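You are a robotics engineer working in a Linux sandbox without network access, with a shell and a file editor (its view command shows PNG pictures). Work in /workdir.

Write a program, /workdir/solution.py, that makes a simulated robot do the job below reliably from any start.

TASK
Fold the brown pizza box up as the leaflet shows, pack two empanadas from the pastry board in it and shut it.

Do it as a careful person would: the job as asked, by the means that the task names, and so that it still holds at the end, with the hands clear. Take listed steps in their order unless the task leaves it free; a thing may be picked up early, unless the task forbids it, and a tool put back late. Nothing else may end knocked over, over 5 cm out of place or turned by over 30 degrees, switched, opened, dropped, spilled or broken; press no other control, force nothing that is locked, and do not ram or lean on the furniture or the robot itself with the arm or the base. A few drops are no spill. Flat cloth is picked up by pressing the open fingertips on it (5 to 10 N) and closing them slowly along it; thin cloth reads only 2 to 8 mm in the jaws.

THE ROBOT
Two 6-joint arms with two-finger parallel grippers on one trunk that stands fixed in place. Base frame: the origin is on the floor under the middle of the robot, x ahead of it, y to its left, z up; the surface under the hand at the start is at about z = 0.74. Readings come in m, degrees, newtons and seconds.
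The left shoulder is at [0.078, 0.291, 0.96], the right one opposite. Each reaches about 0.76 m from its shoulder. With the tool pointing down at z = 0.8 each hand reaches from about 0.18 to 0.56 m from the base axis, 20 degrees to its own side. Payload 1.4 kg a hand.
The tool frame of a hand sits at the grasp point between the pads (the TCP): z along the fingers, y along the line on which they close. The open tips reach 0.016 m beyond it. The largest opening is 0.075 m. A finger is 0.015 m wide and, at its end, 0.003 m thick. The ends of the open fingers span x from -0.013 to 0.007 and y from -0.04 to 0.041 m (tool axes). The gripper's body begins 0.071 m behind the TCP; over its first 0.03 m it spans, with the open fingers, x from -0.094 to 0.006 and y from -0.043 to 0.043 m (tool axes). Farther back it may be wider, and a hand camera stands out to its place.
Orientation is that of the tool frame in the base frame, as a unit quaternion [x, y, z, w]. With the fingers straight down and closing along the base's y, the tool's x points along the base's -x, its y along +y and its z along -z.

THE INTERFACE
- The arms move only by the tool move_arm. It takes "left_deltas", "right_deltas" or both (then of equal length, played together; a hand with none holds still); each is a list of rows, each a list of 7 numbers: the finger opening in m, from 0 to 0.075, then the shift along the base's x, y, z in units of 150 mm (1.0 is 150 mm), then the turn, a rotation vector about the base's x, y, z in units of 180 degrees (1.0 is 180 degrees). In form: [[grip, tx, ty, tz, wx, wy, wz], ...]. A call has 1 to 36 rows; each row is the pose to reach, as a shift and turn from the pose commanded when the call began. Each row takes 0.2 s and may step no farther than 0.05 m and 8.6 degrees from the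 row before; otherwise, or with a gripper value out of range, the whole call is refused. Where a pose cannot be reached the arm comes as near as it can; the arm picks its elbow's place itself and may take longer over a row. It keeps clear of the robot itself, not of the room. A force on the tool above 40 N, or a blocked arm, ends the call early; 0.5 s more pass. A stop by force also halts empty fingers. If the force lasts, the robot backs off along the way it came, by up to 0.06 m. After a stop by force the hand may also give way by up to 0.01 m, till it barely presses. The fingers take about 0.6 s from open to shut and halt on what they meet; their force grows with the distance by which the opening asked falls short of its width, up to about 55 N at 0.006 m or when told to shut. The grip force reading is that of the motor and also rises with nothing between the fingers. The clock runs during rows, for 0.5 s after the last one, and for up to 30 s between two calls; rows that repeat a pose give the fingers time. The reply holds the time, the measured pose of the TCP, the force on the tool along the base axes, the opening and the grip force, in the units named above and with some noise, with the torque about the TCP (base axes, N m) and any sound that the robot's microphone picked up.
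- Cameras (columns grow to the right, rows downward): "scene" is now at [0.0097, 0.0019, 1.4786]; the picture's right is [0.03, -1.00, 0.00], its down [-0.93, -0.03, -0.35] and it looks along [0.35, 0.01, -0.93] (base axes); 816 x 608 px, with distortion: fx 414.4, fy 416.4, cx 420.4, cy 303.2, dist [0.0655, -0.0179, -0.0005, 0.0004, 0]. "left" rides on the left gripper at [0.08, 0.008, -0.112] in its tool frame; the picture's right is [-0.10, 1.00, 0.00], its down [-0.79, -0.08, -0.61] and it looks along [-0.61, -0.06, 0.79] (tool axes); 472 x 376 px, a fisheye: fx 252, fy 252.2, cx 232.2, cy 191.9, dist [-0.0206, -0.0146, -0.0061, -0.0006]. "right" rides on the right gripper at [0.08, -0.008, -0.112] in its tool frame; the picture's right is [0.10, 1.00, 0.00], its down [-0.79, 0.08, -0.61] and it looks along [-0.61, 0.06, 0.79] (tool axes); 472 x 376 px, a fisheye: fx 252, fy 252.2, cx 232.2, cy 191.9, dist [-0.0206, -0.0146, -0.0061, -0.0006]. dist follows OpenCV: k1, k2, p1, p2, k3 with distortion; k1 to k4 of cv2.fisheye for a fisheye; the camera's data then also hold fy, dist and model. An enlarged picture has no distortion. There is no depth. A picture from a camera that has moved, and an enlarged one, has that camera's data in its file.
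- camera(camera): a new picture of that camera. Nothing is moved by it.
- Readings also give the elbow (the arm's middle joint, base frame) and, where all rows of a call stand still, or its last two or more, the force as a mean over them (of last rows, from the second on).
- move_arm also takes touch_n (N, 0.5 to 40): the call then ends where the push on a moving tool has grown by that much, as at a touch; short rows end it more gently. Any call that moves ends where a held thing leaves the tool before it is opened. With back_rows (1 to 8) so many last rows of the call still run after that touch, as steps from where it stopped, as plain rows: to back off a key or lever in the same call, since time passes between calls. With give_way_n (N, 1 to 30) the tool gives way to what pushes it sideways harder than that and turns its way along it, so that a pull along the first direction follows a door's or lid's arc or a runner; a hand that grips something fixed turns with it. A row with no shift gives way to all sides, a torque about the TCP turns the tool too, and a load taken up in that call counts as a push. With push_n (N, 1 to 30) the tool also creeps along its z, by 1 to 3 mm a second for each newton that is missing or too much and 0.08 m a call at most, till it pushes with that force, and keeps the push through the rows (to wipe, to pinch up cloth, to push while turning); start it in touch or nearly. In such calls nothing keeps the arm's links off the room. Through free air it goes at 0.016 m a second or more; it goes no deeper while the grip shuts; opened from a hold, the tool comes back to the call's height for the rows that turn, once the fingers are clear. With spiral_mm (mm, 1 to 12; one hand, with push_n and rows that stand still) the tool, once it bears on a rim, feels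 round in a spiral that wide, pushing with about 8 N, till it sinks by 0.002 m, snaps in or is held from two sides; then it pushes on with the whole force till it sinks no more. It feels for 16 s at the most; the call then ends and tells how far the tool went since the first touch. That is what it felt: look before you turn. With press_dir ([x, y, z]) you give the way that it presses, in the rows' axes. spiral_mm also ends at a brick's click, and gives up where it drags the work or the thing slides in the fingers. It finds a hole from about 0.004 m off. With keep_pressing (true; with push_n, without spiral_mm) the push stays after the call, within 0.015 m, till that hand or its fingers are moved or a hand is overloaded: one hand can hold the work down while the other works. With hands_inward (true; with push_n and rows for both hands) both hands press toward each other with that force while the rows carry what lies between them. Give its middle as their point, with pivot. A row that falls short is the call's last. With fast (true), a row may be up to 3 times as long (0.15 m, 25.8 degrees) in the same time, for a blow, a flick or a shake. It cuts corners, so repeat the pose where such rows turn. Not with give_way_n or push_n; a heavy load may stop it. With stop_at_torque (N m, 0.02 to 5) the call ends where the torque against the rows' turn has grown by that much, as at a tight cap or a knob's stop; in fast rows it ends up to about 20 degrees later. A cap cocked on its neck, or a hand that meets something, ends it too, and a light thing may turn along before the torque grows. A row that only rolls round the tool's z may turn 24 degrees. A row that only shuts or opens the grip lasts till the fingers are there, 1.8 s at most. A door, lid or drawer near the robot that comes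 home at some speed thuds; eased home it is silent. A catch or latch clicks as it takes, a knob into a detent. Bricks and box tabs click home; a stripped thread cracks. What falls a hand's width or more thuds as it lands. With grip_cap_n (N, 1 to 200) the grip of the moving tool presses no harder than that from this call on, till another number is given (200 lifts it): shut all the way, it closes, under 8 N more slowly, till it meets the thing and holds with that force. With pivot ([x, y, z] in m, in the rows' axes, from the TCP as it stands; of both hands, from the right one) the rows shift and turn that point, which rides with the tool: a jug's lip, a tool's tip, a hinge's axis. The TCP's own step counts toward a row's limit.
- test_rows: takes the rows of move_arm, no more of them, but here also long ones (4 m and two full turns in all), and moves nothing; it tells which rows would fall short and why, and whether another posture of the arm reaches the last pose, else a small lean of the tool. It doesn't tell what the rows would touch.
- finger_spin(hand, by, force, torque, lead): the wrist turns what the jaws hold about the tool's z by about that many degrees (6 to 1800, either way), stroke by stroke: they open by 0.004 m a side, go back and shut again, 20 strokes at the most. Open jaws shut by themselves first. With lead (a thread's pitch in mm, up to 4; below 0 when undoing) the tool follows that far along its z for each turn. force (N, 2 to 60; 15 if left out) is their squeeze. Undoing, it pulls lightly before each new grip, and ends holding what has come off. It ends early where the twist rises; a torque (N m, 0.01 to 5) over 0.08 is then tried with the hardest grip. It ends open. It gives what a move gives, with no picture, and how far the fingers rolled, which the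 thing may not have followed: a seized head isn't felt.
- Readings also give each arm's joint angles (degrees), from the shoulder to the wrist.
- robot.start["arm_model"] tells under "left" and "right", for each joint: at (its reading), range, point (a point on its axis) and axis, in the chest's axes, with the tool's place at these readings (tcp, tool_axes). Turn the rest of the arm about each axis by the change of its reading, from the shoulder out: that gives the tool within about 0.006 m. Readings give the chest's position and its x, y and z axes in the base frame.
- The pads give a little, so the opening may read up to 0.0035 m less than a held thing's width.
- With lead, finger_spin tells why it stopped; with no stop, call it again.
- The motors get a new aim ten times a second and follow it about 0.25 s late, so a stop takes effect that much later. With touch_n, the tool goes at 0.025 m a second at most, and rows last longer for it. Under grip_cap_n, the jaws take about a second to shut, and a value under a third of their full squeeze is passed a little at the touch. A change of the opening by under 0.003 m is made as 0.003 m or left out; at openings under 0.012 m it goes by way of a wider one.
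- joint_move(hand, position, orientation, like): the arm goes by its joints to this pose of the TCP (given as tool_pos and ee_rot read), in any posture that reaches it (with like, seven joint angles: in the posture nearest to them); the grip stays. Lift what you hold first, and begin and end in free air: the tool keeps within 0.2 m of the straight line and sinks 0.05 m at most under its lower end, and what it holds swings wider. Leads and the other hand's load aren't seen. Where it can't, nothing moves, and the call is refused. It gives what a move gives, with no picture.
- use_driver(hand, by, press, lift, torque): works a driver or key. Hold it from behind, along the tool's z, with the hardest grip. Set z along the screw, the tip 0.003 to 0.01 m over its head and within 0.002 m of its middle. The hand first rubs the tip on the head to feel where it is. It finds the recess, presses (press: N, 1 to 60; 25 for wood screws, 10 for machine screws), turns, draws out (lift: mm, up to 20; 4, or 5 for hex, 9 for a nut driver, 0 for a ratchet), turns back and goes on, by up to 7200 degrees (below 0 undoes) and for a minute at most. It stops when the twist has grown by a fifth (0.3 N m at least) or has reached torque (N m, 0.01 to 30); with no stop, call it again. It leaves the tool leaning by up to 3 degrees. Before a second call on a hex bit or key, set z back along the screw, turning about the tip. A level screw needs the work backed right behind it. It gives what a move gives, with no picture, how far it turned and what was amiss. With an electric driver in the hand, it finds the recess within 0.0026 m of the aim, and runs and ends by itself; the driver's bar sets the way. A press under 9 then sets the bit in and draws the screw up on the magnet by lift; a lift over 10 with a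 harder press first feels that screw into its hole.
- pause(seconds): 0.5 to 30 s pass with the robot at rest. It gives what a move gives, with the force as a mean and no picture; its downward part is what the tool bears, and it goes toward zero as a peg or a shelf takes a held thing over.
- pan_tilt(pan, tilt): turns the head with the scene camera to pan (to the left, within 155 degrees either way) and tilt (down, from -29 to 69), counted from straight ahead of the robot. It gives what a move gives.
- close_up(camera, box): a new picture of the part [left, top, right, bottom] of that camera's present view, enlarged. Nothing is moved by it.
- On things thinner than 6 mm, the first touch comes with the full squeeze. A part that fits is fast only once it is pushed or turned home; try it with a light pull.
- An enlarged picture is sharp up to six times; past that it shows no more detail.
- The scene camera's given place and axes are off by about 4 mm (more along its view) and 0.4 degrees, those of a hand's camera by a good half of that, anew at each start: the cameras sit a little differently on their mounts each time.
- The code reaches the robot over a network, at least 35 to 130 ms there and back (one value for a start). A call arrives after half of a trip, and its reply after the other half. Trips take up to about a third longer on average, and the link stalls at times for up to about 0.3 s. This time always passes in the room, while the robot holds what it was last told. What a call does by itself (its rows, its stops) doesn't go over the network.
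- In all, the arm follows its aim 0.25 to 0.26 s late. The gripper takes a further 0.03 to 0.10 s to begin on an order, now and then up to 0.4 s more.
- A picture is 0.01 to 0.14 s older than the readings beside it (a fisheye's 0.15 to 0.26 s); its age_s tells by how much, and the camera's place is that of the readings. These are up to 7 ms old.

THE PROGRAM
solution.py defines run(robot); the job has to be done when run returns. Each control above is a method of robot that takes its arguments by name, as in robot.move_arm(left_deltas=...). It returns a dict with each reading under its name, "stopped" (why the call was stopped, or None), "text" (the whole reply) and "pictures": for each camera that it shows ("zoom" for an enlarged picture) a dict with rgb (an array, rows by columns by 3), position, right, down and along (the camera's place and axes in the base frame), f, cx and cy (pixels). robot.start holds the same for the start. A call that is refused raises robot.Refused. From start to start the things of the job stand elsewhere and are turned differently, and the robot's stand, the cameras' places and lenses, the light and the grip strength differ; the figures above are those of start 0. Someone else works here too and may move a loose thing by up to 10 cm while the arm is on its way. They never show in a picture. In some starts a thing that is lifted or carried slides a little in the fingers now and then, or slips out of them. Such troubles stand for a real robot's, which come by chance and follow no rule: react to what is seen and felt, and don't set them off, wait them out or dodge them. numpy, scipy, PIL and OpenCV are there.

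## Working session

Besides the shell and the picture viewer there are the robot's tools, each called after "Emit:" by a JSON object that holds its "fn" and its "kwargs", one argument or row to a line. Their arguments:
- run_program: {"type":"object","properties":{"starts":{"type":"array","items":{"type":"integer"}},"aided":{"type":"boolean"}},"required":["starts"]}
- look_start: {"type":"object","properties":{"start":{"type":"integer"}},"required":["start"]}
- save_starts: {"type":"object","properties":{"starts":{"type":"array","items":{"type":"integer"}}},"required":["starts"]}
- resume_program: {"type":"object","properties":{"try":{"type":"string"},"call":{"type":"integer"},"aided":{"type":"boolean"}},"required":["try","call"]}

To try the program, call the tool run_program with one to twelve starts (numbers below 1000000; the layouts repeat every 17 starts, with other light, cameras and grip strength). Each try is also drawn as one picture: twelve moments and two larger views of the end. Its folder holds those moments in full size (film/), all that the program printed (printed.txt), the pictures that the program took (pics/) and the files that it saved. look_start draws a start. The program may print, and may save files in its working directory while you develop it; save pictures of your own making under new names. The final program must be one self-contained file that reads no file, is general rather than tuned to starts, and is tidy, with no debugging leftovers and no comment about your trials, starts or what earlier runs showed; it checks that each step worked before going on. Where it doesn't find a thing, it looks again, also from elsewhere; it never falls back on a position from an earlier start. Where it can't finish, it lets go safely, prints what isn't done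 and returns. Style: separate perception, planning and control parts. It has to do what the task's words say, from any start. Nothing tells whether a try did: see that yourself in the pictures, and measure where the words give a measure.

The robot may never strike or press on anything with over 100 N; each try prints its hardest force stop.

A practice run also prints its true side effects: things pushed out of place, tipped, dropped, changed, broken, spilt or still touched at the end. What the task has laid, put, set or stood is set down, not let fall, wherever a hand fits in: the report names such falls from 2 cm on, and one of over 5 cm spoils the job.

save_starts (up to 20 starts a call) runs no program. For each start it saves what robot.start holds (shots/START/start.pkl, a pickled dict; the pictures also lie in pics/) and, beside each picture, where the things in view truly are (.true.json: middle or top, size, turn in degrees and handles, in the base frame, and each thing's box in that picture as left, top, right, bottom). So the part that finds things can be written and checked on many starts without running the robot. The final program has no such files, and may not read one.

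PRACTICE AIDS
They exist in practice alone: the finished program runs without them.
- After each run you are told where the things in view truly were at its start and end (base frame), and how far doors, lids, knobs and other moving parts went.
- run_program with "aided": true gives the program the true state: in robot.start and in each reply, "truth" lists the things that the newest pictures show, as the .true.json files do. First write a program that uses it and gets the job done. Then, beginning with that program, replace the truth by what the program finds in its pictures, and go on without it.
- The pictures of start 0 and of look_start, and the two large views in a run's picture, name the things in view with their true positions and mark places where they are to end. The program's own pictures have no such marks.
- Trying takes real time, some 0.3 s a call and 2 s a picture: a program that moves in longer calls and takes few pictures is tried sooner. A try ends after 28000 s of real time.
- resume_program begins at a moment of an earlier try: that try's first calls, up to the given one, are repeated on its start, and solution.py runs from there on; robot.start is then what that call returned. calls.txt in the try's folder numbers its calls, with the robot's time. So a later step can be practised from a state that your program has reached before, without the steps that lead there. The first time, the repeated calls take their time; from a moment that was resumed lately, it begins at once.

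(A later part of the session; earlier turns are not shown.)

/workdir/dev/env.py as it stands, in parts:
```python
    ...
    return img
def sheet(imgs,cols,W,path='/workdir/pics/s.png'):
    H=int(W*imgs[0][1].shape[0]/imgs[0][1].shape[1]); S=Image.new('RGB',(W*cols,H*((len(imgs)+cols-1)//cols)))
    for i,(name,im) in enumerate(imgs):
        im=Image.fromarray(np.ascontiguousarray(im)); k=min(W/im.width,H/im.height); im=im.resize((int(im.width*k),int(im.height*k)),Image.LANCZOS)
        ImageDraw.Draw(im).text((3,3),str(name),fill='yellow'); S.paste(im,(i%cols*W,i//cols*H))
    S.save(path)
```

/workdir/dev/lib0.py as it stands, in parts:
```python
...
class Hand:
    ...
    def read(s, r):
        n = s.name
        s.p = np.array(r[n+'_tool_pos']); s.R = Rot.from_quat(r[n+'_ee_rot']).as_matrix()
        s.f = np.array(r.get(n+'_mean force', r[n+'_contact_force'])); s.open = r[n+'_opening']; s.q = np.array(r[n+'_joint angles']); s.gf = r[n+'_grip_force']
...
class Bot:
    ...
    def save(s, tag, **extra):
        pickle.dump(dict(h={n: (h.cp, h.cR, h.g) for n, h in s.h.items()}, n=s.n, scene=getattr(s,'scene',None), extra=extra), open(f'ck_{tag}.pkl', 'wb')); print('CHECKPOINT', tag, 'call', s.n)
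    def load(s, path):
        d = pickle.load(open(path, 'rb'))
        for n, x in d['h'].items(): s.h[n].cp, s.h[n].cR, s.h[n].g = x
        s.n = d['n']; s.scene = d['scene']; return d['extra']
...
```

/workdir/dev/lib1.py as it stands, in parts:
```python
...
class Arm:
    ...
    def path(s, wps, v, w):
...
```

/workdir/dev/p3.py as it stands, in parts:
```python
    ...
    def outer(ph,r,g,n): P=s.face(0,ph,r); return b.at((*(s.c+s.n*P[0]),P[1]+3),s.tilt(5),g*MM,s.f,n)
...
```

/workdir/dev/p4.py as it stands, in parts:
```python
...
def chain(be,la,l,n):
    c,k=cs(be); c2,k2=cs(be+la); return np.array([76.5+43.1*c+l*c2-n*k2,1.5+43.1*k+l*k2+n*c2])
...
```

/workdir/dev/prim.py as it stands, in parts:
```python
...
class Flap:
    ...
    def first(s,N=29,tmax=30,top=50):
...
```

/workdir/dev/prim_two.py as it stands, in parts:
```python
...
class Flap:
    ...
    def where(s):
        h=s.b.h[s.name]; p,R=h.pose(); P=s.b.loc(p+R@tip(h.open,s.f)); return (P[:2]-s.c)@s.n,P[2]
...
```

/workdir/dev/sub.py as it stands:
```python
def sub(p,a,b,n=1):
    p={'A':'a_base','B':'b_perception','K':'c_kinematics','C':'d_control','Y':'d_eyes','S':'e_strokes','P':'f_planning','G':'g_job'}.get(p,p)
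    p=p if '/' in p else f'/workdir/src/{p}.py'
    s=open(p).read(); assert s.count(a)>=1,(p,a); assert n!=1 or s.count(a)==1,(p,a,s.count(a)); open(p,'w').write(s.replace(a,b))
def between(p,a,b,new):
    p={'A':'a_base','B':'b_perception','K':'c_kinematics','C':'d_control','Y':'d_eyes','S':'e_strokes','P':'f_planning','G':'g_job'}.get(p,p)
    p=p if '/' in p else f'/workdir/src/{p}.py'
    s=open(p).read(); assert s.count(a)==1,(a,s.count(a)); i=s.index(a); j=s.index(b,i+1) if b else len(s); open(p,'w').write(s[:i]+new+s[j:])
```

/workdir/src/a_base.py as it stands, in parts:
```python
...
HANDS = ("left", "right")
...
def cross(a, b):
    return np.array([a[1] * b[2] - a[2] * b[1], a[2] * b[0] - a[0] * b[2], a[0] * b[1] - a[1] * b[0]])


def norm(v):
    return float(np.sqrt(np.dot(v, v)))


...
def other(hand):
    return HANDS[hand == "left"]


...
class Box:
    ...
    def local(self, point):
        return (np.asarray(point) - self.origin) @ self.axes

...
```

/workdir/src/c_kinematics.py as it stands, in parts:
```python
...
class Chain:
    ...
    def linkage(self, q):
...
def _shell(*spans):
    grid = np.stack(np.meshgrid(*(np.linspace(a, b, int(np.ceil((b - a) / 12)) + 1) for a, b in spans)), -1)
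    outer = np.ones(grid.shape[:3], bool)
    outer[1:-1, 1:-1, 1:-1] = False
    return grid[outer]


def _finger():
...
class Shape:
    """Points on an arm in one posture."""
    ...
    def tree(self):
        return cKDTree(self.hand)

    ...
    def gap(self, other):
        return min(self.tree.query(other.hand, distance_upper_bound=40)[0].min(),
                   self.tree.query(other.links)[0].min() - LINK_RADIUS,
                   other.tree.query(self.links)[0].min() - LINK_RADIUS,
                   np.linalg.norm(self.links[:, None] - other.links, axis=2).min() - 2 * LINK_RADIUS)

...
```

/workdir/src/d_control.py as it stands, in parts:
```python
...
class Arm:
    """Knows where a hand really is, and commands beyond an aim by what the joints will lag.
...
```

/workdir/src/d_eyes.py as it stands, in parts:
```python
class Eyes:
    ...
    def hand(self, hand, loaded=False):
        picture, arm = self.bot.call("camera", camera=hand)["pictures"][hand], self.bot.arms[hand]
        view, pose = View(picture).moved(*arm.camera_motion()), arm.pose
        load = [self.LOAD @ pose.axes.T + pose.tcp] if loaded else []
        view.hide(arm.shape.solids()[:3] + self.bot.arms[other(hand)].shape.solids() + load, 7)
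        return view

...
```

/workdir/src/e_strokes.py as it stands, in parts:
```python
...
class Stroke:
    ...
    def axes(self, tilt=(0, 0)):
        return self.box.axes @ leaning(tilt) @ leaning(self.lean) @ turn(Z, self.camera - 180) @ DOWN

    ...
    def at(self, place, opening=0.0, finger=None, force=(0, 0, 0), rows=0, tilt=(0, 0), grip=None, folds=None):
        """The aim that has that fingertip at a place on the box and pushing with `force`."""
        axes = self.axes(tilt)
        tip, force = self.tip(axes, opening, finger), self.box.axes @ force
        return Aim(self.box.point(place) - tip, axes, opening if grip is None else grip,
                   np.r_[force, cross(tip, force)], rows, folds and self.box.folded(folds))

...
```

```bash
cd /workdir && cat > dev/fit6.py <<'E'
exec(open('/workdir/dev/env.py').read())
import re,collections
out,start=pickle.load(open('/workdir/runs/075_start16/probe.pkl','rb'))
arms={h:Arm(h,start) for h in HANDS}
def frames(h,q,op):
    L=arms[h].chain.linkage(q); P,A=L.joint_points,L.joint_axes; F=[]; ac=A[1]
    for i in (1,2,3):
        al=(P[i+1]-P[i])/norm(P[i+1]-P[i]); F.append(np.c_[cross(ac,al),ac,al,P[i+1]])     # origin at the far end
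    z=L.axes[:,2]; F.append(np.c_[-A[4],cross(z,-A[4]),z,P[4]])
    F.append(np.c_[L.axes,L.tcp]); op=np.clip(op,0,75)/2
    F.append(np.c_[L.axes,L.tcp+op*L.axes[:,1]]); F.append(np.c_[L.axes*(1,-1,1),L.tcp-op*L.axes[:,1]])
    return np.array(F)
D={'A':[],'B':[],'C':[]}
for o in out:
    h=o['mover']; g=other(h); m={x[0]:x for x in re.findall(r'(\w+) hand would fall short: row ([\d, ]+)\(row (\d+): ([^;]*); short by ([\d.]+)',o['text'])}
    Q=o['q'][h]; n=len(Q); S=[]
    if g in m: continue
    if h in m:
        i=int(m[h][2])-1
        if i<13: continue
        t=1-1000*float(m[h][4])/7; why='arm' if 'other' in m[h][3] else 'body'
        S=[(Q[i-1]+t*(Q[i]-Q[i-1]),why)]+[(Q[j],None) for j in range(i-3,11,-5)][:2]
    else: S=[(Q[j],None) for j in range(n-1,11,-3)][:5]
    for q,why in S:
        f=frames(h,q,o['opening'][h]); D['C'].append((f,why=='body',h,q,o['opening'][h]))
        if o['part']=='A': D['A'].append((f,frames(g,o['q'][g][-1],o['opening'][g]),why=='arm',h,q,o['q'][g][-1],o['opening']))
        if o['part']=='B': D['B'].append((f,frames(g,o['qc'],0),frames(g,o['qm'],0),why=='arm',q,o['qc'],o['qm'],o['opening']))
pickle.dump((D,start),open('/workdir/dev/bounds.pkl','wb')); print({k:len(v) for k,v in D.items()})
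rows=[]
for f,f2,b,h,q,qg,op in D['A']:
    if b:
        a,c=Shape(arms[h].chain.linkage(q),op[h]),Shape(arms[other(h)].chain.linkage(qg),op[other(h)])
        d,j=a.tree.query(c.hand); k=d.argmin()
        rows.append([a.gap(c),d.min(),norm(f[2][:,3]-f2[2][:,3]),norm(f[1][:,3]-f2[1][:,3]),*a.local[j[k]],*c.local[k]])
rows=np.array(rows); rows=rows[np.argsort(rows[:,0])]; print(rows[::12].round().astype(int))
E
python3 dev/fit6.py
```

```text
{'A': 2949, 'B': 660, 'C': 4739}
[[ -18    5  187  182  -86    0 -178   79  -28  -98]
 [ -13    3  172  194  -83  -43 -101    6   53  -56]
 [  -7   24  203  203   79   17  -98  -65   36 -190]
 [  -4    9  121  124  -27  -43  -71  -94  -43 -101]
 [  -1   54  235  237  103   28  -98  -51   41 -190]
 [   1   20  208  212   91    6  -98  -37   41 -190]
 [   1    3  171  198  103   28 -130  -22  -36 -154]
 [   2    2  157  184  -14    7  -16  -38  -43  -71]
 [   2   20  183  206    1   -2   16  -16  -43 -101]
 [   3    3  181  177   91  -28 -140    2   -2   12]
 [   4   46  214  231   55  -28 -140    6    6  -12]
 [   5   20  197  200   -5   14 -190  103  -28  -98]
 [   6   12  170  173  -83  -43 -101    1    2   16]
 [   7   68  251  256    1   -5   16   67   28 -140]
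 [   9    9  155  181  -55  -18  -44  -94  -43 -101]
 [   9   13  166  173  -94  -43  -71  -83  -15 -178]
 [  10   15  175  192   55  -28 -140  -55   18  -44]
 [  12   12  178  170   91  -28  -98  -84   14 -154]
 [  13   13  150  155  -94   43  -71  -36  -41 -142]
 [  14   14  140  141  -17   13  -32  -94  -43 -101]
 [  15   15  135  141  -94  -32 -101    6   43  -44]
 [  16   65  227  230  -72   27  -56  -37   41 -190]
 [  18   49  207  206  -55  -18  -44  -37   41 -190]
 [  20   20  158  163  -72   22  -56  -94  -43 -101]
 [  22   29  156  170  -76  -27 -142   67  -28  -98]
 [  24   24  173  205  -50  -43  -71   55   28 -140]
 [  25   25  153  148  -94   32 -101    6   38  -32]
 [  27   27  166  181    6  -43 -101  -24   35  -44]
 [  29   34  177  187  -76  -27 -190  -94   43  -71]
 [  31   31  170  180    6   43  -71  -51  -41 -154]
 [  33   34  180  190  -61  -43  -71  -37   41 -190]
 [  35   60  228  230  -31  -10  -24  -83  -15 -190]
 [  36   52  214  219  -55  -18  -44  -51   41 -190]
 [  39   39  232  251  103   28  -98  -51  -41 -154]
 [  44   41  178  187  -94   11  -71  -22  -36 -178]
 [  49   44  248  248  103  -28  -98  -84   14 -142]
 [  51   50  252  248  103   28  -98  -76  -27 -178]
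 [  53   52  194  196  -86    0 -178   -5   43  -71]
 [  57   55  195  182  -36  -41 -190  -83  -43  -71]]
```

```bash
cd /workdir && cat > dev/fit7.py <<'E'
import pickle,numpy as np,sys
np.set_printoptions(precision=1,suppress=True,linewidth=200)
D,start=pickle.load(open('/workdir/dev/bounds.pkl','rb'))
F1=np.array([d[0] for d in D['A']]); F2=np.array([d[1] for d in D['A']]); B=np.array([d[2] for d in D['A']])
caps=[('upper',0,(0,0,-264),(0,0,0),33),('fore',1,(-45,0,-200),(0,0,0),30),('j4',1,(0,-20,0),(0,20,0),35),('drop',2,(0,0,-74),(0,0,0),30),
      ('j5a',2,(0,0,0),(45,0,0),32),('j5b',2,(0,0,0),(-45,0,0),32),('j6',3,(0,0,-10),(0,0,40),35),
      ('motor',4,(-44,0,-120),(-44,0,-90),38),('palm',4,(-70,-20,-86),(-70,20,-86),24),('palm2',4,(-15,-20,-86),(-15,20,-86),24),('cam',4,(20,0,-125),(80,0,-115),15),
      ('fing',5,(0,3,10),(-30,10,-60),8)]
def segs(P,F,fr):
    R,t=F[:,fr,:,:3],F[:,fr,:,3]; return np.einsum('ncij,cj->nci',R,P[:,:3])+t,np.einsum('ncij,cj->nci',R,P[:,3:6])+t,R
def dist(P,F1,F2,fr):
    a0,a1,R1=segs(P,F1,fr); b0,b1,R2=segs(P,F2,fr); u=(a1-a0)[:,:,None]; v=(b1-b0)[:,None]; w=a0[:,:,None]-b0[:,None]
    a=(u*u).sum(-1)+1e-6; b=(u*v).sum(-1); c=(v*v).sum(-1)+1e-6; d=(u*w).sum(-1); e=(v*w).sum(-1)
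    s=np.clip((b*e-c*d)/np.maximum(a*c-b*b,1e-6),0,1); t=np.clip((b*s+e)/c,0,1); s=np.clip((b*t-d)/a,0,1)
    x=w+s[...,None]*u-t[...,None]*v; n=np.sqrt((x*x).sum(-1))+1e-9
    return n-P[:,6][:,None]-P[:,6][None],x/n[...,None],s,t,R1,R2
def fit(caps,iters=500):
    P0=np.array([[*c[2],*c[3],c[4]] for c in caps],float); P=P0.copy(); idx=list(range(len(caps)))+[i for i,c in enumerate(caps) if c[1]==5]
    fr=[c[1] for c in caps]+[6 for c in caps if c[1]==5]; m=np.zeros_like(P); v=m.copy(); rng=np.random.default_rng(0)
    for it in range(iters):
        k=np.r_[rng.choice(np.where(B)[0],200),rng.choice(np.where(~B)[0],200)]; T=max(0.5,5*(1-it/iters*1.5))
        g,n,s,t,R1,R2=dist(P[idx],F1[k],F2[k],fr); gm=g.min((1,2)); w=np.exp(-(g-gm[:,None,None])/T); w/=w.sum((1,2),keepdims=True)
        r=np.where(B[k],gm,np.minimum(gm+2,0)); w*=np.tanh(r/4)[:,None,None]; G=np.zeros((len(idx),7))
        for sl,a,b in((slice(0,3),1-s,1-t),(slice(3,6),s,t)):
            G[:,sl]=np.einsum('ncij,nci->cj',R1,(n*(w*a)[...,None]).sum(2))-np.einsum('ncij,nci->cj',R2,(n*(w*b)[...,None]).sum(1))
        G[:,6]=-w.sum((0,2))-w.sum((0,1)); GG=np.zeros_like(P); np.add.at(GG,idx,G); GG+=0.01*(P-P0)
        m=.9*m+.1*GG; v=.99*v+.01*GG**2; P-=0.8*(1-it/iters)*m/(np.sqrt(v/(1-.99**(it+1)))+.3)
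    g=dist(P[idx],F1,F2,fr)[0]; gm=g.min((1,2)); print('boundary',np.percentile(gm[B],[0,2,10,25,50,75,90,98,100]),'free',np.percentile(gm[~B],[0,.5,2,5]))
    am=g[B].reshape(B.sum(),-1).argmin(1); cnt=np.bincount(np.array(idx)[np.r_[am//len(idx),am%len(idx)]],minlength=len(caps))
    for c,p,n in zip(caps,P,cnt): print(c[0],c[1],p,n)
    for nm,j in(('commanded',1),('measured',2)):
        b=np.array([d[3] for d in D['B']]); gm=dist(P[idx],np.array([d[0] for d in D['B']]),np.array([d[j] for d in D['B']]),fr)[0].min((1,2)); print(nm,np.percentile(gm[b],[0,10,50,90,100]),gm[~b].min())
    return P
if __name__=='__main__': fit(caps,700)
E
time python3 dev/fit7.py
```

```text
Traceback (most recent call last):
  File "/workdir/dev/fit7.py", line 34, in <module>
    if __name__=='__main__': fit(caps,700)
                             ~~~^^^^^^^^^^
  File "/workdir/dev/fit7.py", line 22, in fit
    g,n,s,t,R1,R2=dist(P[idx],F1[k],F2[k],fr); gm=g.min((1,2)); w=np.exp(-(g-gm[:,None,None])/T); w/=w.sum((1,2),keepdims=True)
                  ~~~~^^^^^^^^^^^^^^^^^^^^^^^
  File "/workdir/dev/fit7.py", line 12, in dist
    a0,a1,R1=segs(P,F1,fr); b0,b1,R2=segs(P,F2,fr); u=(a1-a0)[:,:,None]; v=(b1-b0)[:,None]; w=a0[:,:,None]-b0[:,None]
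             ~~~~^^^^^^^^^
  File "/workdir/dev/fit7.py", line 10, in segs
    R,t=F[:,fr,:,:3],F[:,fr,:,3]; return np.einsum('ncij,cj->nci',R,P[:,:3])+t,np.einsum('ncij,cj->nci',R,P[:,3:6])+t,R
                                         ~~~~~~~~~~~~~~~~~~~~~~~~~~~~~~~~~~~^~
ValueError: operands could not be broadcast together with shapes (400,13,3) (13,400,3) 

real	0m0.195s
user	0m0.262s
sys	0m0.028s
```

```bash
cd /workdir && sed -i 's/R,t=F\[:,fr,:,:3\],F\[:,fr,:,3\]/F=F[:,fr]; R,t=F[...,:3],F[...,3]/' dev/fit7.py && time python3 dev/fit7.py
```

```text
boundary [-16.2 -12.9  -5.8  -2.3   0.4   2.8   5.9  10.9  22.6] free [-24.  -16.7  -9.   -2.1]
upper 0 [ -16.4   21.5 -258.9   16.7  -19.9   19.6   38.7] 14
fore 1 [ -43.4   22.9 -208.3  -10.4   -7.8    3.6   37.2] 76
j4 1 [ -6.   -9.3 -12.3  -4.   14.7  -1.   40.4] 83
drop 2 [-10.7  11.3 -77.2   6.5   2.5 -11.1  37.4] 37
j5a 2 [ -0.5   1.4  -0.2  52.   14.7 -24.7  24.5] 5
j5b 2 [-16.6  -2.2 -41.2 -68.1   0.8  -6.1  37.6] 384
j6 3 [ -0.4   0.2 -10.   -2.7  -1.7  39.8  25.4] 3
motor 4 [ -59.     5.  -121.9  -66.9  -15.   -79.8   28.2] 64
palm 4 [-83.   -7.  -55.3 -79.9  34.3 -79.6  12.6] 94
palm2 4 [ -1.6 -19.9 -77.1  -7.   25.3 -76.9  17.7] 67
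cam 4 [  23.5    9.1 -138.4   95.2    6.  -121.     7.1] 86
fing 5 [  9.9   0.4  -4.9 -28.8   5.7 -61.4   1.8] 19
commanded [-12.   -4.2   2.    8.1  25.9] -2.723473792375472
measured [-54.2 -24.5  -2.8  12.6  26.8] -50.240059159390675
real	0m9.498s
user	0m9.323s
sys	0m0.272s
```

```bash
cd /workdir && cat > dev/fit8.py <<'E'
import sys; sys.path.insert(0,'/workdir/dev')
from fit7 import *
caps=[('upper',0,(0,0,-264),(0,0,0),36),('elbow',0,(0,-20,0),(0,20,0),42),('fore',1,(-50,0,-215),(-10,0,0),32),('j4',1,(0,-15,0),(0,15,0),40),('drop',2,(0,0,-74),(0,0,-10),36),
      ('j5',2,(-30,0,0),(-68,0,0),36),('j5c',2,(-20,0,-70),(-65,0,-20),30),('j5d',2,(-75,-15,0),(-75,15,0),22),('j5e',2,(-75,0,-15),(-75,0,15),22),('j6',3,(0,0,-10),(0,0,30),34),
      ('motor',4,(-44,0,-120),(-44,0,-90),36),('palm',4,(-85,-32,-78),(-85,32,-78),12),('palm3',4,(-85,0,-60),(-70,0,-100),14),('palm2',4,(-5,-30,-77),(-5,30,-77),13),
      ('side1',4,(-80,-32,-78),(-5,-32,-78),12),('side2',4,(-80,32,-78),(-5,32,-78),12),
      ('cam',4,(20,0,-135),(85,0,-120),10),('cam2',4,(88,-10,-122),(88,10,-122),12),
      ('fing',5,(3,3,10),(0,10,-60),4),('fing2',5,(0,3,5),(-70,10,-60),4)]
fit(caps,2500)
E
time python3 dev/fit8.py
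```

```text
boundary [-12.3  -4.7  -2.4  -1.1  -0.    1.2   2.4   4.7  13.7] free [-19.5  -5.2  -3.2  -1.3]
upper 0 [   3.3    3.5 -263.9    2.8   -5.9   -0.2   37. ] 5
elbow 0 [  2.5 -13.5  20.6   3.8  39.2  14.8  58.8] 13
fore 1 [ -40.4   -6.6 -215.8  -15.7    5.3   -2.5   33.3] 47
j4 1 [-3.3 -7.8  0.  -2.   9.1  2.7 42.7] 132
drop 2 [ 22.4   0.1 -80.3   1.5   2.2 -21.4  38. ] 27
j5 2 [-28.5  -2.5   2.8 -64.7   8.    0.7  23.7] 15
j5c 2 [-15.3  -6.4 -56.3 -74.6   6.3 -30.3  22.1] 52
j5d 2 [-82.2 -12.4   7.7 -80.2  16.9  -7.4  17.3] 151
j5e 2 [-80.6 -16.8 -21.4 -83.3   7.3  17.8  15.7] 139
j6 3 [-3.7  0.7 -9.7 -0.3 -0.4 31.2 29.4] 7
motor 4 [ -64.6    4.4 -127.5  -40.9   -0.8  -98.5   27.8] 10
palm 4 [-86.5 -40.9 -67.9 -90.2  43.  -69.2   1.7] 49
palm3 4 [-92.4   0.1 -54.7 -92.7 -11.7 -98.7   4.5] 27
palm2 4 [ -3.2 -34.9 -84.8  -2.7  38.6 -69.5   4.7] 28
side1 4 [-85.1 -40.4 -94.1   2.1 -36.6 -61.3   2.4] 52
side2 4 [-84.3  45.1 -78.9  -7.4  40.4 -82.9   1.5] 29
cam 4 [  24.     5.8 -144.1   93.5    1.1 -116.4    6.1] 44
cam2 4 [  93.3    5.1 -134.9   91.9   12.1 -120.4    7.5] 42
fing 5 [  8.    3.4  15.6   7.6  16.1 -60.9   0.4] 20
fing2 5 [ -0.8   5.3   5.  -93.5  18.4 -53.   -0.1] 43
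commanded [-18.5  -3.2   0.4   4.9  20.3] -13.319678933385521
measured [-53.5 -24.1  -2.6  11.2  21.7] -54.15550280958654
real	1m22.385s
user	1m19.528s
sys	0m2.931s
```

```bash
cd /workdir && python3 - <<'E'
import sys; sys.path.insert(0,'/workdir/dev')
from sub import *
between('K','def _finger():','', '''def _finger():
    depths, backs, thicknesses = np.array([(0, 1, 2), (12, -7, 3.5), (24, -18, 5), (36, -33, 8),
                                           (48, -52, 13), (60, -74, 18), (72, -94, 22), (84, -94, 22)]).T
    points = []
    for depth in (*range(0, 48, 4), 48, 60, 72, 84):
        back, thickness = np.interp(depth, depths, backs), np.interp(depth, depths, thicknesses)
        for x in np.linspace(back, 6, 2 + int((6 - back) / (5 if depth < 48 else 12))):
            points += [(x, 0, TIP[2] - depth), (x, thickness, TIP[2] - depth)]
    return np.array(points)


# In the tool's axes: the end of the shut fingers, one finger, and the rest of the hand.
TIP = np.array([3.5, 0, 16.0])
FINGER = _finger()
PALM = _shell((-92, 4), (-43, 43), (-97, -66))
CAMERA = np.vstack([_shell((66, 102), (-20, 20), (-142, -106)), _shell((-10, 66), (-10, 10), (-146, -126))])
WIDEST = 75.0
SHELF_FRONT, SHELF_LEVELS = 156.0, (866.0, 960.0)       # the shelf on the robot's trunk


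class Shape:
    """An arm in one posture: points on its hand, and balls that cover its links and motors."""

    RADII = np.r_[[38] * 6, 60, [36] * 6, 48, 41, 36, 36, 41, 31, 31]

    def __init__(self, linkage, opening):
        self.linkage = linkage
        finger = FINGER + (0, max(opening, 0) / 2, 0)
        self.local = np.vstack([finger, finger * (1, -1, 1), PALM, CAMERA])
        self.hand = self.local @ linkage.axes.T + linkage.tcp

    @cached_property
    def balls(self):
        (_, shoulder, elbow, pitch, wrist, _), axes = self.linkage.joint_points, self.linkage.joint_axes
        bulge = cross(pitch - elbow, axes[1]) / norm(pitch - elbow)
        return np.vstack([np.linspace(shoulder, elbow, 7), np.linspace(elbow + 45 * bulge, pitch + 12 * bulge, 8)[1:-1],
                          np.linspace(pitch, wrist, 3), wrist + np.outer((35, 64), axes[4]),
                          wrist - np.outer((30, 55), axes[5])])

    @cached_property
    def tree(self):
        return cKDTree(self.hand)

    @property
    def above_tips(self):
        return self.hand[self.local[:, 2] < TIP[2] - 14]

    @property
    def shelf_gap(self):
        x, _, z = np.vstack([self.hand, self.balls[-7:]]).T
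        beside = np.maximum(np.maximum(SHELF_LEVELS[0] - z, z - SHELF_LEVELS[1]), 0)
        gaps = np.where(beside > 0, np.hypot(np.maximum(x - SHELF_FRONT, 0), beside), x - SHELF_FRONT)
        return min(gaps[:-7].min(), (gaps[-7:] - self.RADII[-7:]).min())

    def gap(self, other):
        return min(self.tree.query(other.hand, distance_upper_bound=40)[0].min(),
                   (self.tree.query(other.balls)[0] - self.RADII).min(),
                   (other.tree.query(self.balls)[0] - self.RADII).min(),
                   (np.linalg.norm(self.balls[:, None] - other.balls, axis=2) - self.RADII[:, None] - self.RADII).min())

    def solids(self):
        """Convex pieces that cover the arm: fingers and palm first."""
        cuts = np.cumsum([len(FINGER), len(FINGER), len(PALM)])
        cube = np.array(list(itertools.product((-1.1, 1.1), repeat=3)))
        return np.split(self.hand, cuts) + [ball + radius * cube for ball, radius in zip(self.balls, self.RADII)]
''')
E
cat > dev/fit9.py <<'E'
exec(open('/workdir/dev/env.py').read())
D,start=pickle.load(open('/workdir/dev/bounds.pkl','rb')); arms={h:Arm(h,start) for h in HANDS}
S=lambda h,q,op:Shape(arms[h].chain.linkage(q),op)
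pc=lambda a:np.percentile(a,[0,2,10,50,90,98,100])
g=np.array([S(h,q,op[h]).gap(S(other(h),qg,op[other(h)])) for f,f2,b,h,q,qg,op in D['A']]); b=np.array([d[2] for d in D['A']])
print('arm',pc(g[b]),pc(g[~b])[:3])
SS=[S(h,q,op) for f,b,h,q,op in D['C']]
g=np.array([s.shelf_gap for s in SS]); b=np.array([d[1] for d in D['C']])
print('body',pc(g[b]),pc(g[~b])[:3])
for i in sorted(np.where(b)[0],key=lambda i:g[i])[::6]:
    s=SS[i]; P=np.vstack([s.hand,s.balls[-7:]]); x,_,z=P.T; be=np.maximum(np.maximum(SHELF_LEVELS[0]-z,z-SHELF_LEVELS[1]),0); d=np.hypot(np.maximum(x-SHELF_FRONT,0),be); d[-7:]-=s.RADII[-7:]
    k=d.argmin(); print(round(g[i]),P[k].round(),k-len(P) if k>=len(s.hand) else s.local[k].round(),np.degrees(D['C'][i][3][1:4]).round())
E
python3 dev/fit9.py
```

```text
arm [-29.5 -23.3 -12.8  -2.2   4.7  13.5  34.7] [-24.4 -10.6   0.7]
body [-135.5  -27.4  -13.9    6.9   30.6   54.3   62.6] [-135.7  -26.5    9.9]
-135 [122. 166. 870.] [-4.  0.  8.] [-32. 137.  63.]
-26 [177. 258. 951.] -1 [-27. 144.  63.]
-19 [168. 241. 987.] -7 [  3. 156.  -3.]
-14 [151. 324. 894.] [  90.  -20. -142.] [ 11. 137.  30.]
-11 [193. -30. 919.] -7 [49. 98. 35.]
-9 [155.   1. 892.] [  90.  -20. -118.] [ 35. 126.  12.]
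-8 [154. 338. 871.] [  90.  -20. -142.] [ 17. 141.  26.]
-6 [155. 323. 888.] [ 102.    0. -142.] [ 20. 129.  29.]
-3 [197. 344. 977.] -7 [ 11. 152.  14.]
0 [204. 356. 876.] -7 [ 54. 144. -10.]
1 [157. 325. 890.] [-92.  43. -97.] [ -8. 146.  42.]
2 [ 156. -133.  864.] [ 102.   20. -142.] [ 32. 116.  18.]
3 [200. 215. 959.] -6 [  6. 148.  19.]
4 [208.  53. 882.] -7 [59. 88. 31.]
5 [161. 234. 874.] [ 102.   20. -142.] [ 25. 127.  31.]
7 [161. 394. 862.] [-50.  60. -68.] [ 10. 138.  42.]
8 [156. 236. 858.] [ 102.  -20. -142.] [ 25. 129.  18.]
10 [214.  25. 962.] -7 [ 36. 110.  16.]
11 [162. 216. 857.] [ 102.  -20. -142.] [ 26. 128.  19.]
12 [159. -24. 854.] [ 102.   20. -142.] [48. 90. 44.]
14 [218. 109. 914.] -7 [ 41. 127.  13.]
14 [ 169. -140.  860.] [ 102.   20. -130.] [ 39. 102.  42.]
16 [160. 107. 851.] [ 102.   20. -142.] [69. 49. 56.]
17 [221.  62. 936.] -7 [ 38. 117.  21.]
20 [ 168. -103.  850.] [ 102.   20. -142.] [ 37. 119.  18.]
24 [171. 282. 847.] [-20.  43. -97.] [ 17. 142.  35.]
28 [232.   7. 937.] -7 [ 46. 100.  37.]
31 [164. -37. 837.] [-92.  43. -97.] [ 33. 115.  29.]
35 [158. 182. 831.] [ 102.   20. -142.] [ 30. 133.  10.]
49 [253. -91. 912.] -7 [ 44. 117.  14.]
63 [160. -18. 804.] [  90.   20. -142.] [50. 99. 26.]
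```

```bash
cd /workdir && cat > dev/fit10.py <<'E'
exec(open('/workdir/dev/env.py').read())
D,start=pickle.load(open('/workdir/dev/bounds.pkl','rb')); arms={h:Arm(h,start) for h in HANDS}
S=lambda h,q,op:Shape(arms[h].chain.linkage(q),op)
ys=np.arange(0,480,40); zs=np.arange(760,1060,15); M=np.full((len(zs),len(ys)),999.)
for f,b,h,q,op in D['C']:
    s=S(h,q,op)
    if s.shelf_gap<-22: continue
    P=s.hand; i=((P[:,2]-760)//15).astype(int); j=(np.abs(P[:,1])//40).astype(int); ok=(i>=0)&(i<len(zs))&(j<len(ys)); np.minimum.at(M,(i[ok],j[ok]),P[ok,0])
print('   ',ys)
for z,r in list(zip(zs,M.astype(int)))[::-1]: print(z,r)
# which ball is responsible in arm-arm over-estimates
import collections
c=collections.defaultdict(list)
for f,f2,b,h,q,qg,op in D['A']:
    if b:
        a,o=S(h,q,op[h]),S(other(h),qg,op[other(h)]); g=a.gap(o)
        for x,y in((a,o),(o,a)):
            d=np.minimum(y.tree.query(x.balls)[0]-x.RADII,(np.linalg.norm(x.balls[:,None]-y.balls,axis=2)-x.RADII[:,None]-x.RADII).min(1))
            c[int(d.argmin()) if abs(d.min()-g)<1e-6 else -1].append(g)
for k in sorted(c): print(k,len(c[k]),np.percentile(c[k],[5,50,95]))
E
python3 dev/fit10.py
```

```text
    [  0  40  80 120 160 200 240 280 320 360 400 440]
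1045 [ 67 101 122 125  94  94  90 322 360 999 999 999]
1030 [ 66 103 125 121 109  96  92 119 126 390 999 999]
1015 [ 64 107 119 106 113 106 125 109 100 177 139 132]
1000 [ 84 115 120 108 115 117 129 112 102 177 139 132]
985 [125 119 121 109 117 117 127 114 106 191 139 132]
970 [129 125 132 123 120 119 129 141 127 153 139 132]
955 [133 128 140 131 123 123 137 134 135 139 158 169]
940 [136 139 137 135 140 148 145 135 136 139 154 162]
925 [137 137 136 135 137 141 144 135 136 140 142 156]
910 [136 136 136 139 138 141 144 146 136 143 139 144]
895 [135 135 136 136 141 137 144 146 134 139 144 139]
880 [134 134 137 137 146 139 141 145 135 140 145 140]
865 [140 139 141 138 141 140 143 145 137 138 143 134]
850 [132 146 139 142 143 140 145 143 140 138 140 128]
835 [132 141 140 149 144 144 140 143 140 141 140 118]
820 [140 141 138 143 141 143 141 145 143 139 139 116]
805 [139 150 139 140 140 141 142 144 144 140 150 117]
790 [137  68  65  95  96 141 139 138 144 138 137 116]
775 [132  69  65  60  62 140 136 146 145 143 136 122]
760 [110  69  65  63  65 137 137 149 134 126 130 122]
-1 314 [-17.   -3.4   6.3]
3 2 [-3.4 -1.7  0. ]
4 2 [-0.5  2.1  4.7]
6 9 [-0.2  7.2 29.3]
8 1 [31.6 31.6 31.6]
9 5 [-1.2  0.8 23. ]
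10 16 [-10.2  -2.5   6.7]
11 15 [-8.4 -0.9 11.6]
12 16 [-7.2  1.1  5. ]
13 147 [-10.4   0.1   7. ]
14 12 [-13.1  -3.    6.7]
15 3 [-6.9 -1.6  0.3]
16 8 [-23.7  -9.2  -1.1]
17 379 [-15.4  -3.3   6.2]
18 3 [-4.4 -3.  -2.3]
```

```bash
cd /workdir && cat > dev/fit11.py <<'E'
exec(open('/workdir/dev/env.py').read())
D,start=pickle.load(open('/workdir/dev/bounds.pkl','rb')); arms={h:Arm(h,start) for h in HANDS}
S=lambda h,q,op:Shape(arms[h].chain.linkage(q),op)
SS=[(S(h,q,op),b,q) for f,b,h,q,op in D['C']]; SS=[x for x in SS if x[0].hand[:,0].min()<230 or x[1]]
b=np.array([x[1] for x in SS]); rows=[]
for s,bb,q in SS:
    if bb:
        lo=s.hand[s.hand[:,2]>800]; k=lo[:,0].argmin(); rows.append([*lo[k],*s.balls[13],*s.balls[10],*s.balls[17],*np.degrees(q[1:3])])
rows=np.array(rows); print(rows[np.argsort(rows[:,0])][::3].round().astype(int))
E
python3 dev/fit11.py
```

```text
Traceback (most recent call last):
  File "/workdir/dev/fit11.py", line 8, in <module>
    lo=s.hand[s.hand[:,2]>800]; k=lo[:,0].argmin(); rows.append([*lo[k],*s.balls[13],*s.balls[10],*s.balls[17],*np.degrees(q[1:3])])
                                  ~~~~~~~~~~~~~~^^
ValueError: attempt to get argmin of an empty sequence
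```

```bash
cd /workdir && sed -i 's/s.hand\[:,2\]>800\]/s.hand[:,2]>min(800,s.hand[:,2].max()-1)]/' dev/fit11.py && python3 dev/fit11.py | sed 's/  */ /g'
```

```text
[[ 0 217 999 128 196 1120 74 278 1172 171 130 1061 -32 137]
 [ 101 -28 758 211 -125 840 233 -100 946 268 -59 796 60 124]
 [ 120 210 982 222 350 1046 165 332 1140 264 363 959 -7 141]
 [ 130 354 871 232 370 1041 180 349 1137 282 390 959 -2 138]
 [ 131 53 902 155 57 1060 135 -20 1137 177 136 1007 30 91]
 [ 136 478 828 249 389 983 228 380 1092 287 408 895 18 137]
 [ 139 390 878 198 264 982 188 267 1093 270 246 919 9 152]
 [ 139 82 805 247 103 975 215 34 1056 272 157 897 54 69]
 [ 141 38 867 189 158 991 165 74 1060 209 230 928 59 56]
 [ 141 137 817 243 125 982 221 147 1088 287 84 904 24 126]
 [ 141 258 838 246 246 1007 212 256 1113 296 231 924 9 139]
 [ 141 -33 829 208 93 937 186 37 1030 231 155 865 55 78]
 [ 141 180 830 221 62 936 210 79 1046 259 6 866 38 117]
 [ 142 106 819 214 25 962 195 58 1067 254 -48 911 36 110]
 [ 142 155 860 254 34 971 228 70 1073 286 -9 889 36 106]
 [ 143 342 835 241 231 978 226 237 1088 296 210 900 17 141]
 [ 143 160 833 232 38 963 211 69 1068 266 -14 888 36 111]
 [ 144 361 825 241 393 996 215 379 1103 289 417 914 13 138]
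 [ 144 -117 828 243 -19 940 223 -49 1045 281 39 871 43 104]
 [ 145 261 863 295 265 1001 258 271 1106 354 256 924 17 129]
 [ 146 -42 865 232 -172 970 219 -182 1080 283 -134 896 22 136]
 [ 147 223 809 251 219 973 236 225 1083 286 203 883 21 137]
 [ 147 383 867 249 299 995 222 299 1103 322 299 929 12 141]
 [ 148 89 886 168 241 987 156 248 1097 245 199 944 3 156]
 [ 150 -25 877 265 -44 1033 224 -95 1123 313 17 973 26 104]
 [ 151 323 802 197 344 977 191 342 1088 261 365 906 11 152]
 [ 152 281 891 298 272 994 264 276 1100 362 264 920 19 129]
 [ 152 101 873 173 91 1030 151 15 1109 197 174 985 40 81]
 [ 152 205 849 281 162 965 260 175 1073 342 124 898 29 124]
 [ 153 31 878 212 175 928 222 167 1039 286 115 908 34 139]
 [ 153 152 859 283 122 983 253 146 1087 339 77 917 28 118]
 [ 154 35 864 192 141 995 173 164 1103 247 74 950 14 137]
 [ 154 -128 856 234 -212 960 230 -214 1071 321 -168 951 23 140]
 [ 154 -285 863 280 -277 990 251 -280 1098 356 -269 929 18 134]
 [ 155 345 852 286 305 959 273 305 1069 359 306 893 27 133]
 [ 155 283 883 302 287 984 272 289 1091 366 284 910 22 129]
 [ 157 170 864 290 162 980 261 180 1086 353 124 916 26 122]
 [ 157 120 822 304 109 945 280 128 1052 358 67 875 39 112]
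 [ 157 239 804 208 218 982 196 225 1092 268 185 911 13 146]
 [ 157 -127 843 287 -158 957 267 -170 1066 360 -112 911 32 123]
 [ 158 362 841 290 385 963 271 378 1072 356 410 895 28 128]
 [ 158 182 831 279 244 949 272 245 1060 350 225 884 30 133]
 [ 158 -24 818 308 -7 948 274 -47 1046 348 40 872 48 90]
 [ 159 288 869 234 409 959 228 406 1070 293 447 891 25 138]
 [ 159 -136 806 246 -153 961 232 -163 1071 294 -115 885 27 130]
 [ 160 238 875 293 281 976 269 283 1084 364 275 909 23 131]
 [ 160 241 839 307 275 975 280 278 1083 366 269 897 25 127]
 [ 160 167 813 199 305 901 254 307 998 277 307 842 46 150]
 [ 160 158 860 311 179 975 281 194 1081 358 156 892 29 120]
 [ 160 175 867 311 193 980 279 207 1086 361 172 899 27 121]
 [ 161 43 883 267 -45 962 241 -77 1065 329 31 952 38 107]
 [ 161 5 852 315 28 948 277 -21 1041 347 69 866 53 80]
 [ 162 40 801 200 197 905 175 109 969 215 249 824 82 29]
 [ 162 124 849 215 257 967 214 257 1078 278 239 894 18 148]
 [ 162 138 856 235 260 966 230 261 1077 305 244 899 20 144]
 [ 163 100 819 307 94 949 281 116 1054 361 49 880 40 108]
 [ 163 11 842 304 16 948 269 -29 1044 347 73 881 50 85]
 [ 164 -126 808 241 -157 960 229 -166 1070 282 -124 878 27 132]
 [ 179 86 799 204 55 891 189 19 996 235 132 840 58 89]
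 [ 187 243 837 204 356 876 258 378 971 253 376 794 54 144]
 [ 217 -84 834 194 -64 930 188 -75 1040 231 0 866 38 121]]
```

```bash
cd /workdir && cat > dev/fit12.py <<'E'
exec(open('/workdir/dev/env.py').read())
D,start=pickle.load(open('/workdir/dev/bounds.pkl','rb')); arms={h:Arm(h,start) for h in HANDS}
S=lambda h,q,op:Shape(arms[h].chain.linkage(q),op)
SS=[(S(h,q,op),b,q) for f,b,h,q,op in D['C']]; SS=[x for x in SS if x[0].hand[:,0].min()<200 or x[1]]
b=np.array([x[1] for x in SS]); P=np.array([np.vstack([s.hand,s.balls[-7:]]) for s,_,_ in SS]); nf,npalm,nc=2*len(FINGER),len(PALM),len(CAMERA)
def gaps(p):
    x0,z0,z1,mf,mp,mc,mb=p; r=np.r_[[mf]*nf,[mp]*npalm,[mc]*nc,Shape.RADII[-7:]+mb]
    be=np.maximum(np.maximum(z0-P[...,2],P[...,2]-z1),0); return (np.where(be>0,np.hypot(np.maximum(P[...,0]-x0,0),be),P[...,0]-x0)-r).min(1)
def res(p): g=gaps(p); return np.where(b,g,np.minimum(g,0))
for z0 in (700,800,830,870):
    r=least_squares(res,[140,z0,950,15,15,10,5],loss='soft_l1',f_scale=3); g=gaps(r.x); print(r.x,round(r.cost),np.percentile(g[b],[2,10,50,90,98]),np.percentile(g[~b],[1,3,10]))
E
python3 dev/fit12.py
```

```text
[ 1527.5   632.6   960.6 -1395.  -1383.2 -1395.2 -1380.3] 15281 [-54.9  -4.5  14.2  27.5  29.9] [-52.3 -20.7  -2.6]
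[208.2 764.2 930.2 -73.9 -80.5 -71.9 -45.3] 12761 [-26.3  -5.9  11.5  24.3  29.1] [-48.7 -17.2  -1.9]
[ 284.8  768.4  946.5 -149.6 -145.8 -150.1 -128.8] 13407 [-25.4  -4.7  14.8  25.1  27.5] [-50.9 -17.4  -3. ]
[ 299.3  670.3 1027.5 -163.  -158.8 -171.1 -162.2] 17835 [-50.1  -3.9  17.9  31.6  34. ] [-56.6 -27.2  -2.7]
```

```bash
cd /workdir && cat > dev/fit13.py <<'E'
exec(open('/workdir/dev/env.py').read())
D,start=pickle.load(open('/workdir/dev/bounds.pkl','rb')); arms={h:Arm(h,start) for h in HANDS}
S=lambda h,q,op:Shape(arms[h].chain.linkage(q),op)
nf,npalm,nc=2*len(FINGER),len(PALM),len(CAMERA)
ims=[np.zeros((600,400,3),'u1') for _ in range(3)]
for f,b,h,q,op in D['C']:
    s=S(h,q,op)
    for im,P in zip(ims,np.split(s.hand,[nf,nf+npalm])):
        if P[:,0].min()>200: continue
        pts=cv2.convexHull(np.c_[(P[:,0]-50)*2,(1020-P[:,2])*2].astype(np.int32))
        if not b:
            m=np.zeros((600,400),'u1'); cv2.fillPoly(m,[pts],25); im[...,2]=cv2.add(im[...,2],m)
        else:
            m=np.zeros((600,400),'u1'); cv2.polylines(m,[pts],True,90); im[...,0]=cv2.add(im[...,0],m); im[...,1]=im[...,0]
for im in ims:
    for x in (100,150,200): cv2.line(im,((x-50)*2,0),((x-50)*2,600),(0,90,0))
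    for z in (800,850,900,950): cv2.line(im,(0,(1020-z)*2),(400,(1020-z)*2),(0,90,0)); cv2.putText(im,str(z),(0,(1020-z)*2),0,.4,(0,255,0))
Image.fromarray(np.hstack(ims)).save('/workdir/pics/s.png')
E
python3 dev/fit13.py
```

```text
(no output)
```

View /workdir/pics/s.png

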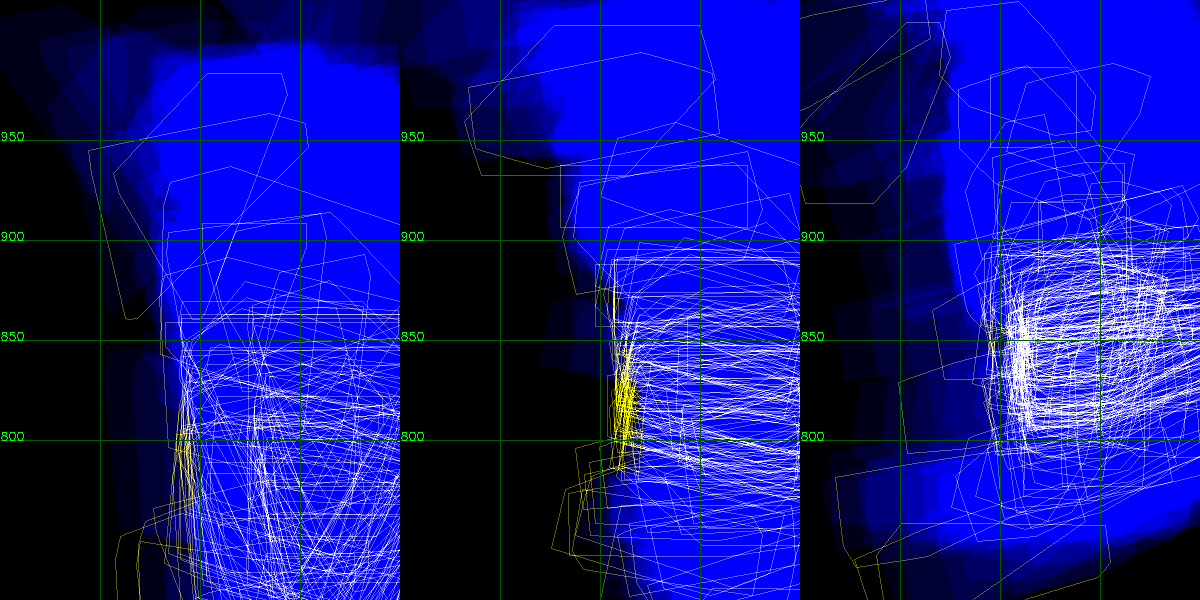

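```bash
cd /workdir && python3 - <<'E'
import sys; sys.path.insert(0,'/workdir/dev')
from sub import *
sub('K','156.0, (866.0, 960.0)','160.0, (790.0, 955.0)')
sub('K','''        finger = FINGER + (0, max(opening, 0) / 2, 0)
''','''        finger = FINGER + (0, max(opening, 0) / 2, 0)
        finger[:, 1] = np.minimum(finger[:, 1], 60 + 0.2 * finger[:, 0])
''')
E
python3 dev/fit9.py | head -40 | awk 'NR<3 || NR%3==0'
```

```text
arm [-29.5 -23.3 -12.8  -2.2   4.7  13.5  34.7] [-24.4 -10.6   0.7]
body [-116.8  -38.2  -21.1   -6.7    1.2    2.7   12.3] [-139.7  -31.4    3.4]
-117 [150.  71. 863.] [ 1.  0. 16.] [-21. 134.  38.]
-21 [158. 229. 791.] [-50. -50. -56.] [ 24. 144.  21.]
-18 [157. 134. 869.] [  78.  -20. -118.] [ 36. 106.  45.]
-15 [193. -30. 919.] -7 [49. 98. 35.]
-11 [197. 152. 959.] -7 [62. 58. 37.]
-7 [153.  57. 804.] [ 102.  -20. -142.] [66. 59. 73.]
-4 [160. 419. 815.] [-74.  45. -44.] [  5. 144.  26.]
-2 [158. 362. 841.] [ 102.  -20. -142.] [ 28. 128.  19.]
0 [160. 255. 865.] [ 102.   20. -142.] [ 30. 131.  18.]
1 [161. 175. 796.] [-92.  43. -76.] [60. 70. 34.]
12 [220.  77. 783.] -7 [81. 68. 28.]
```

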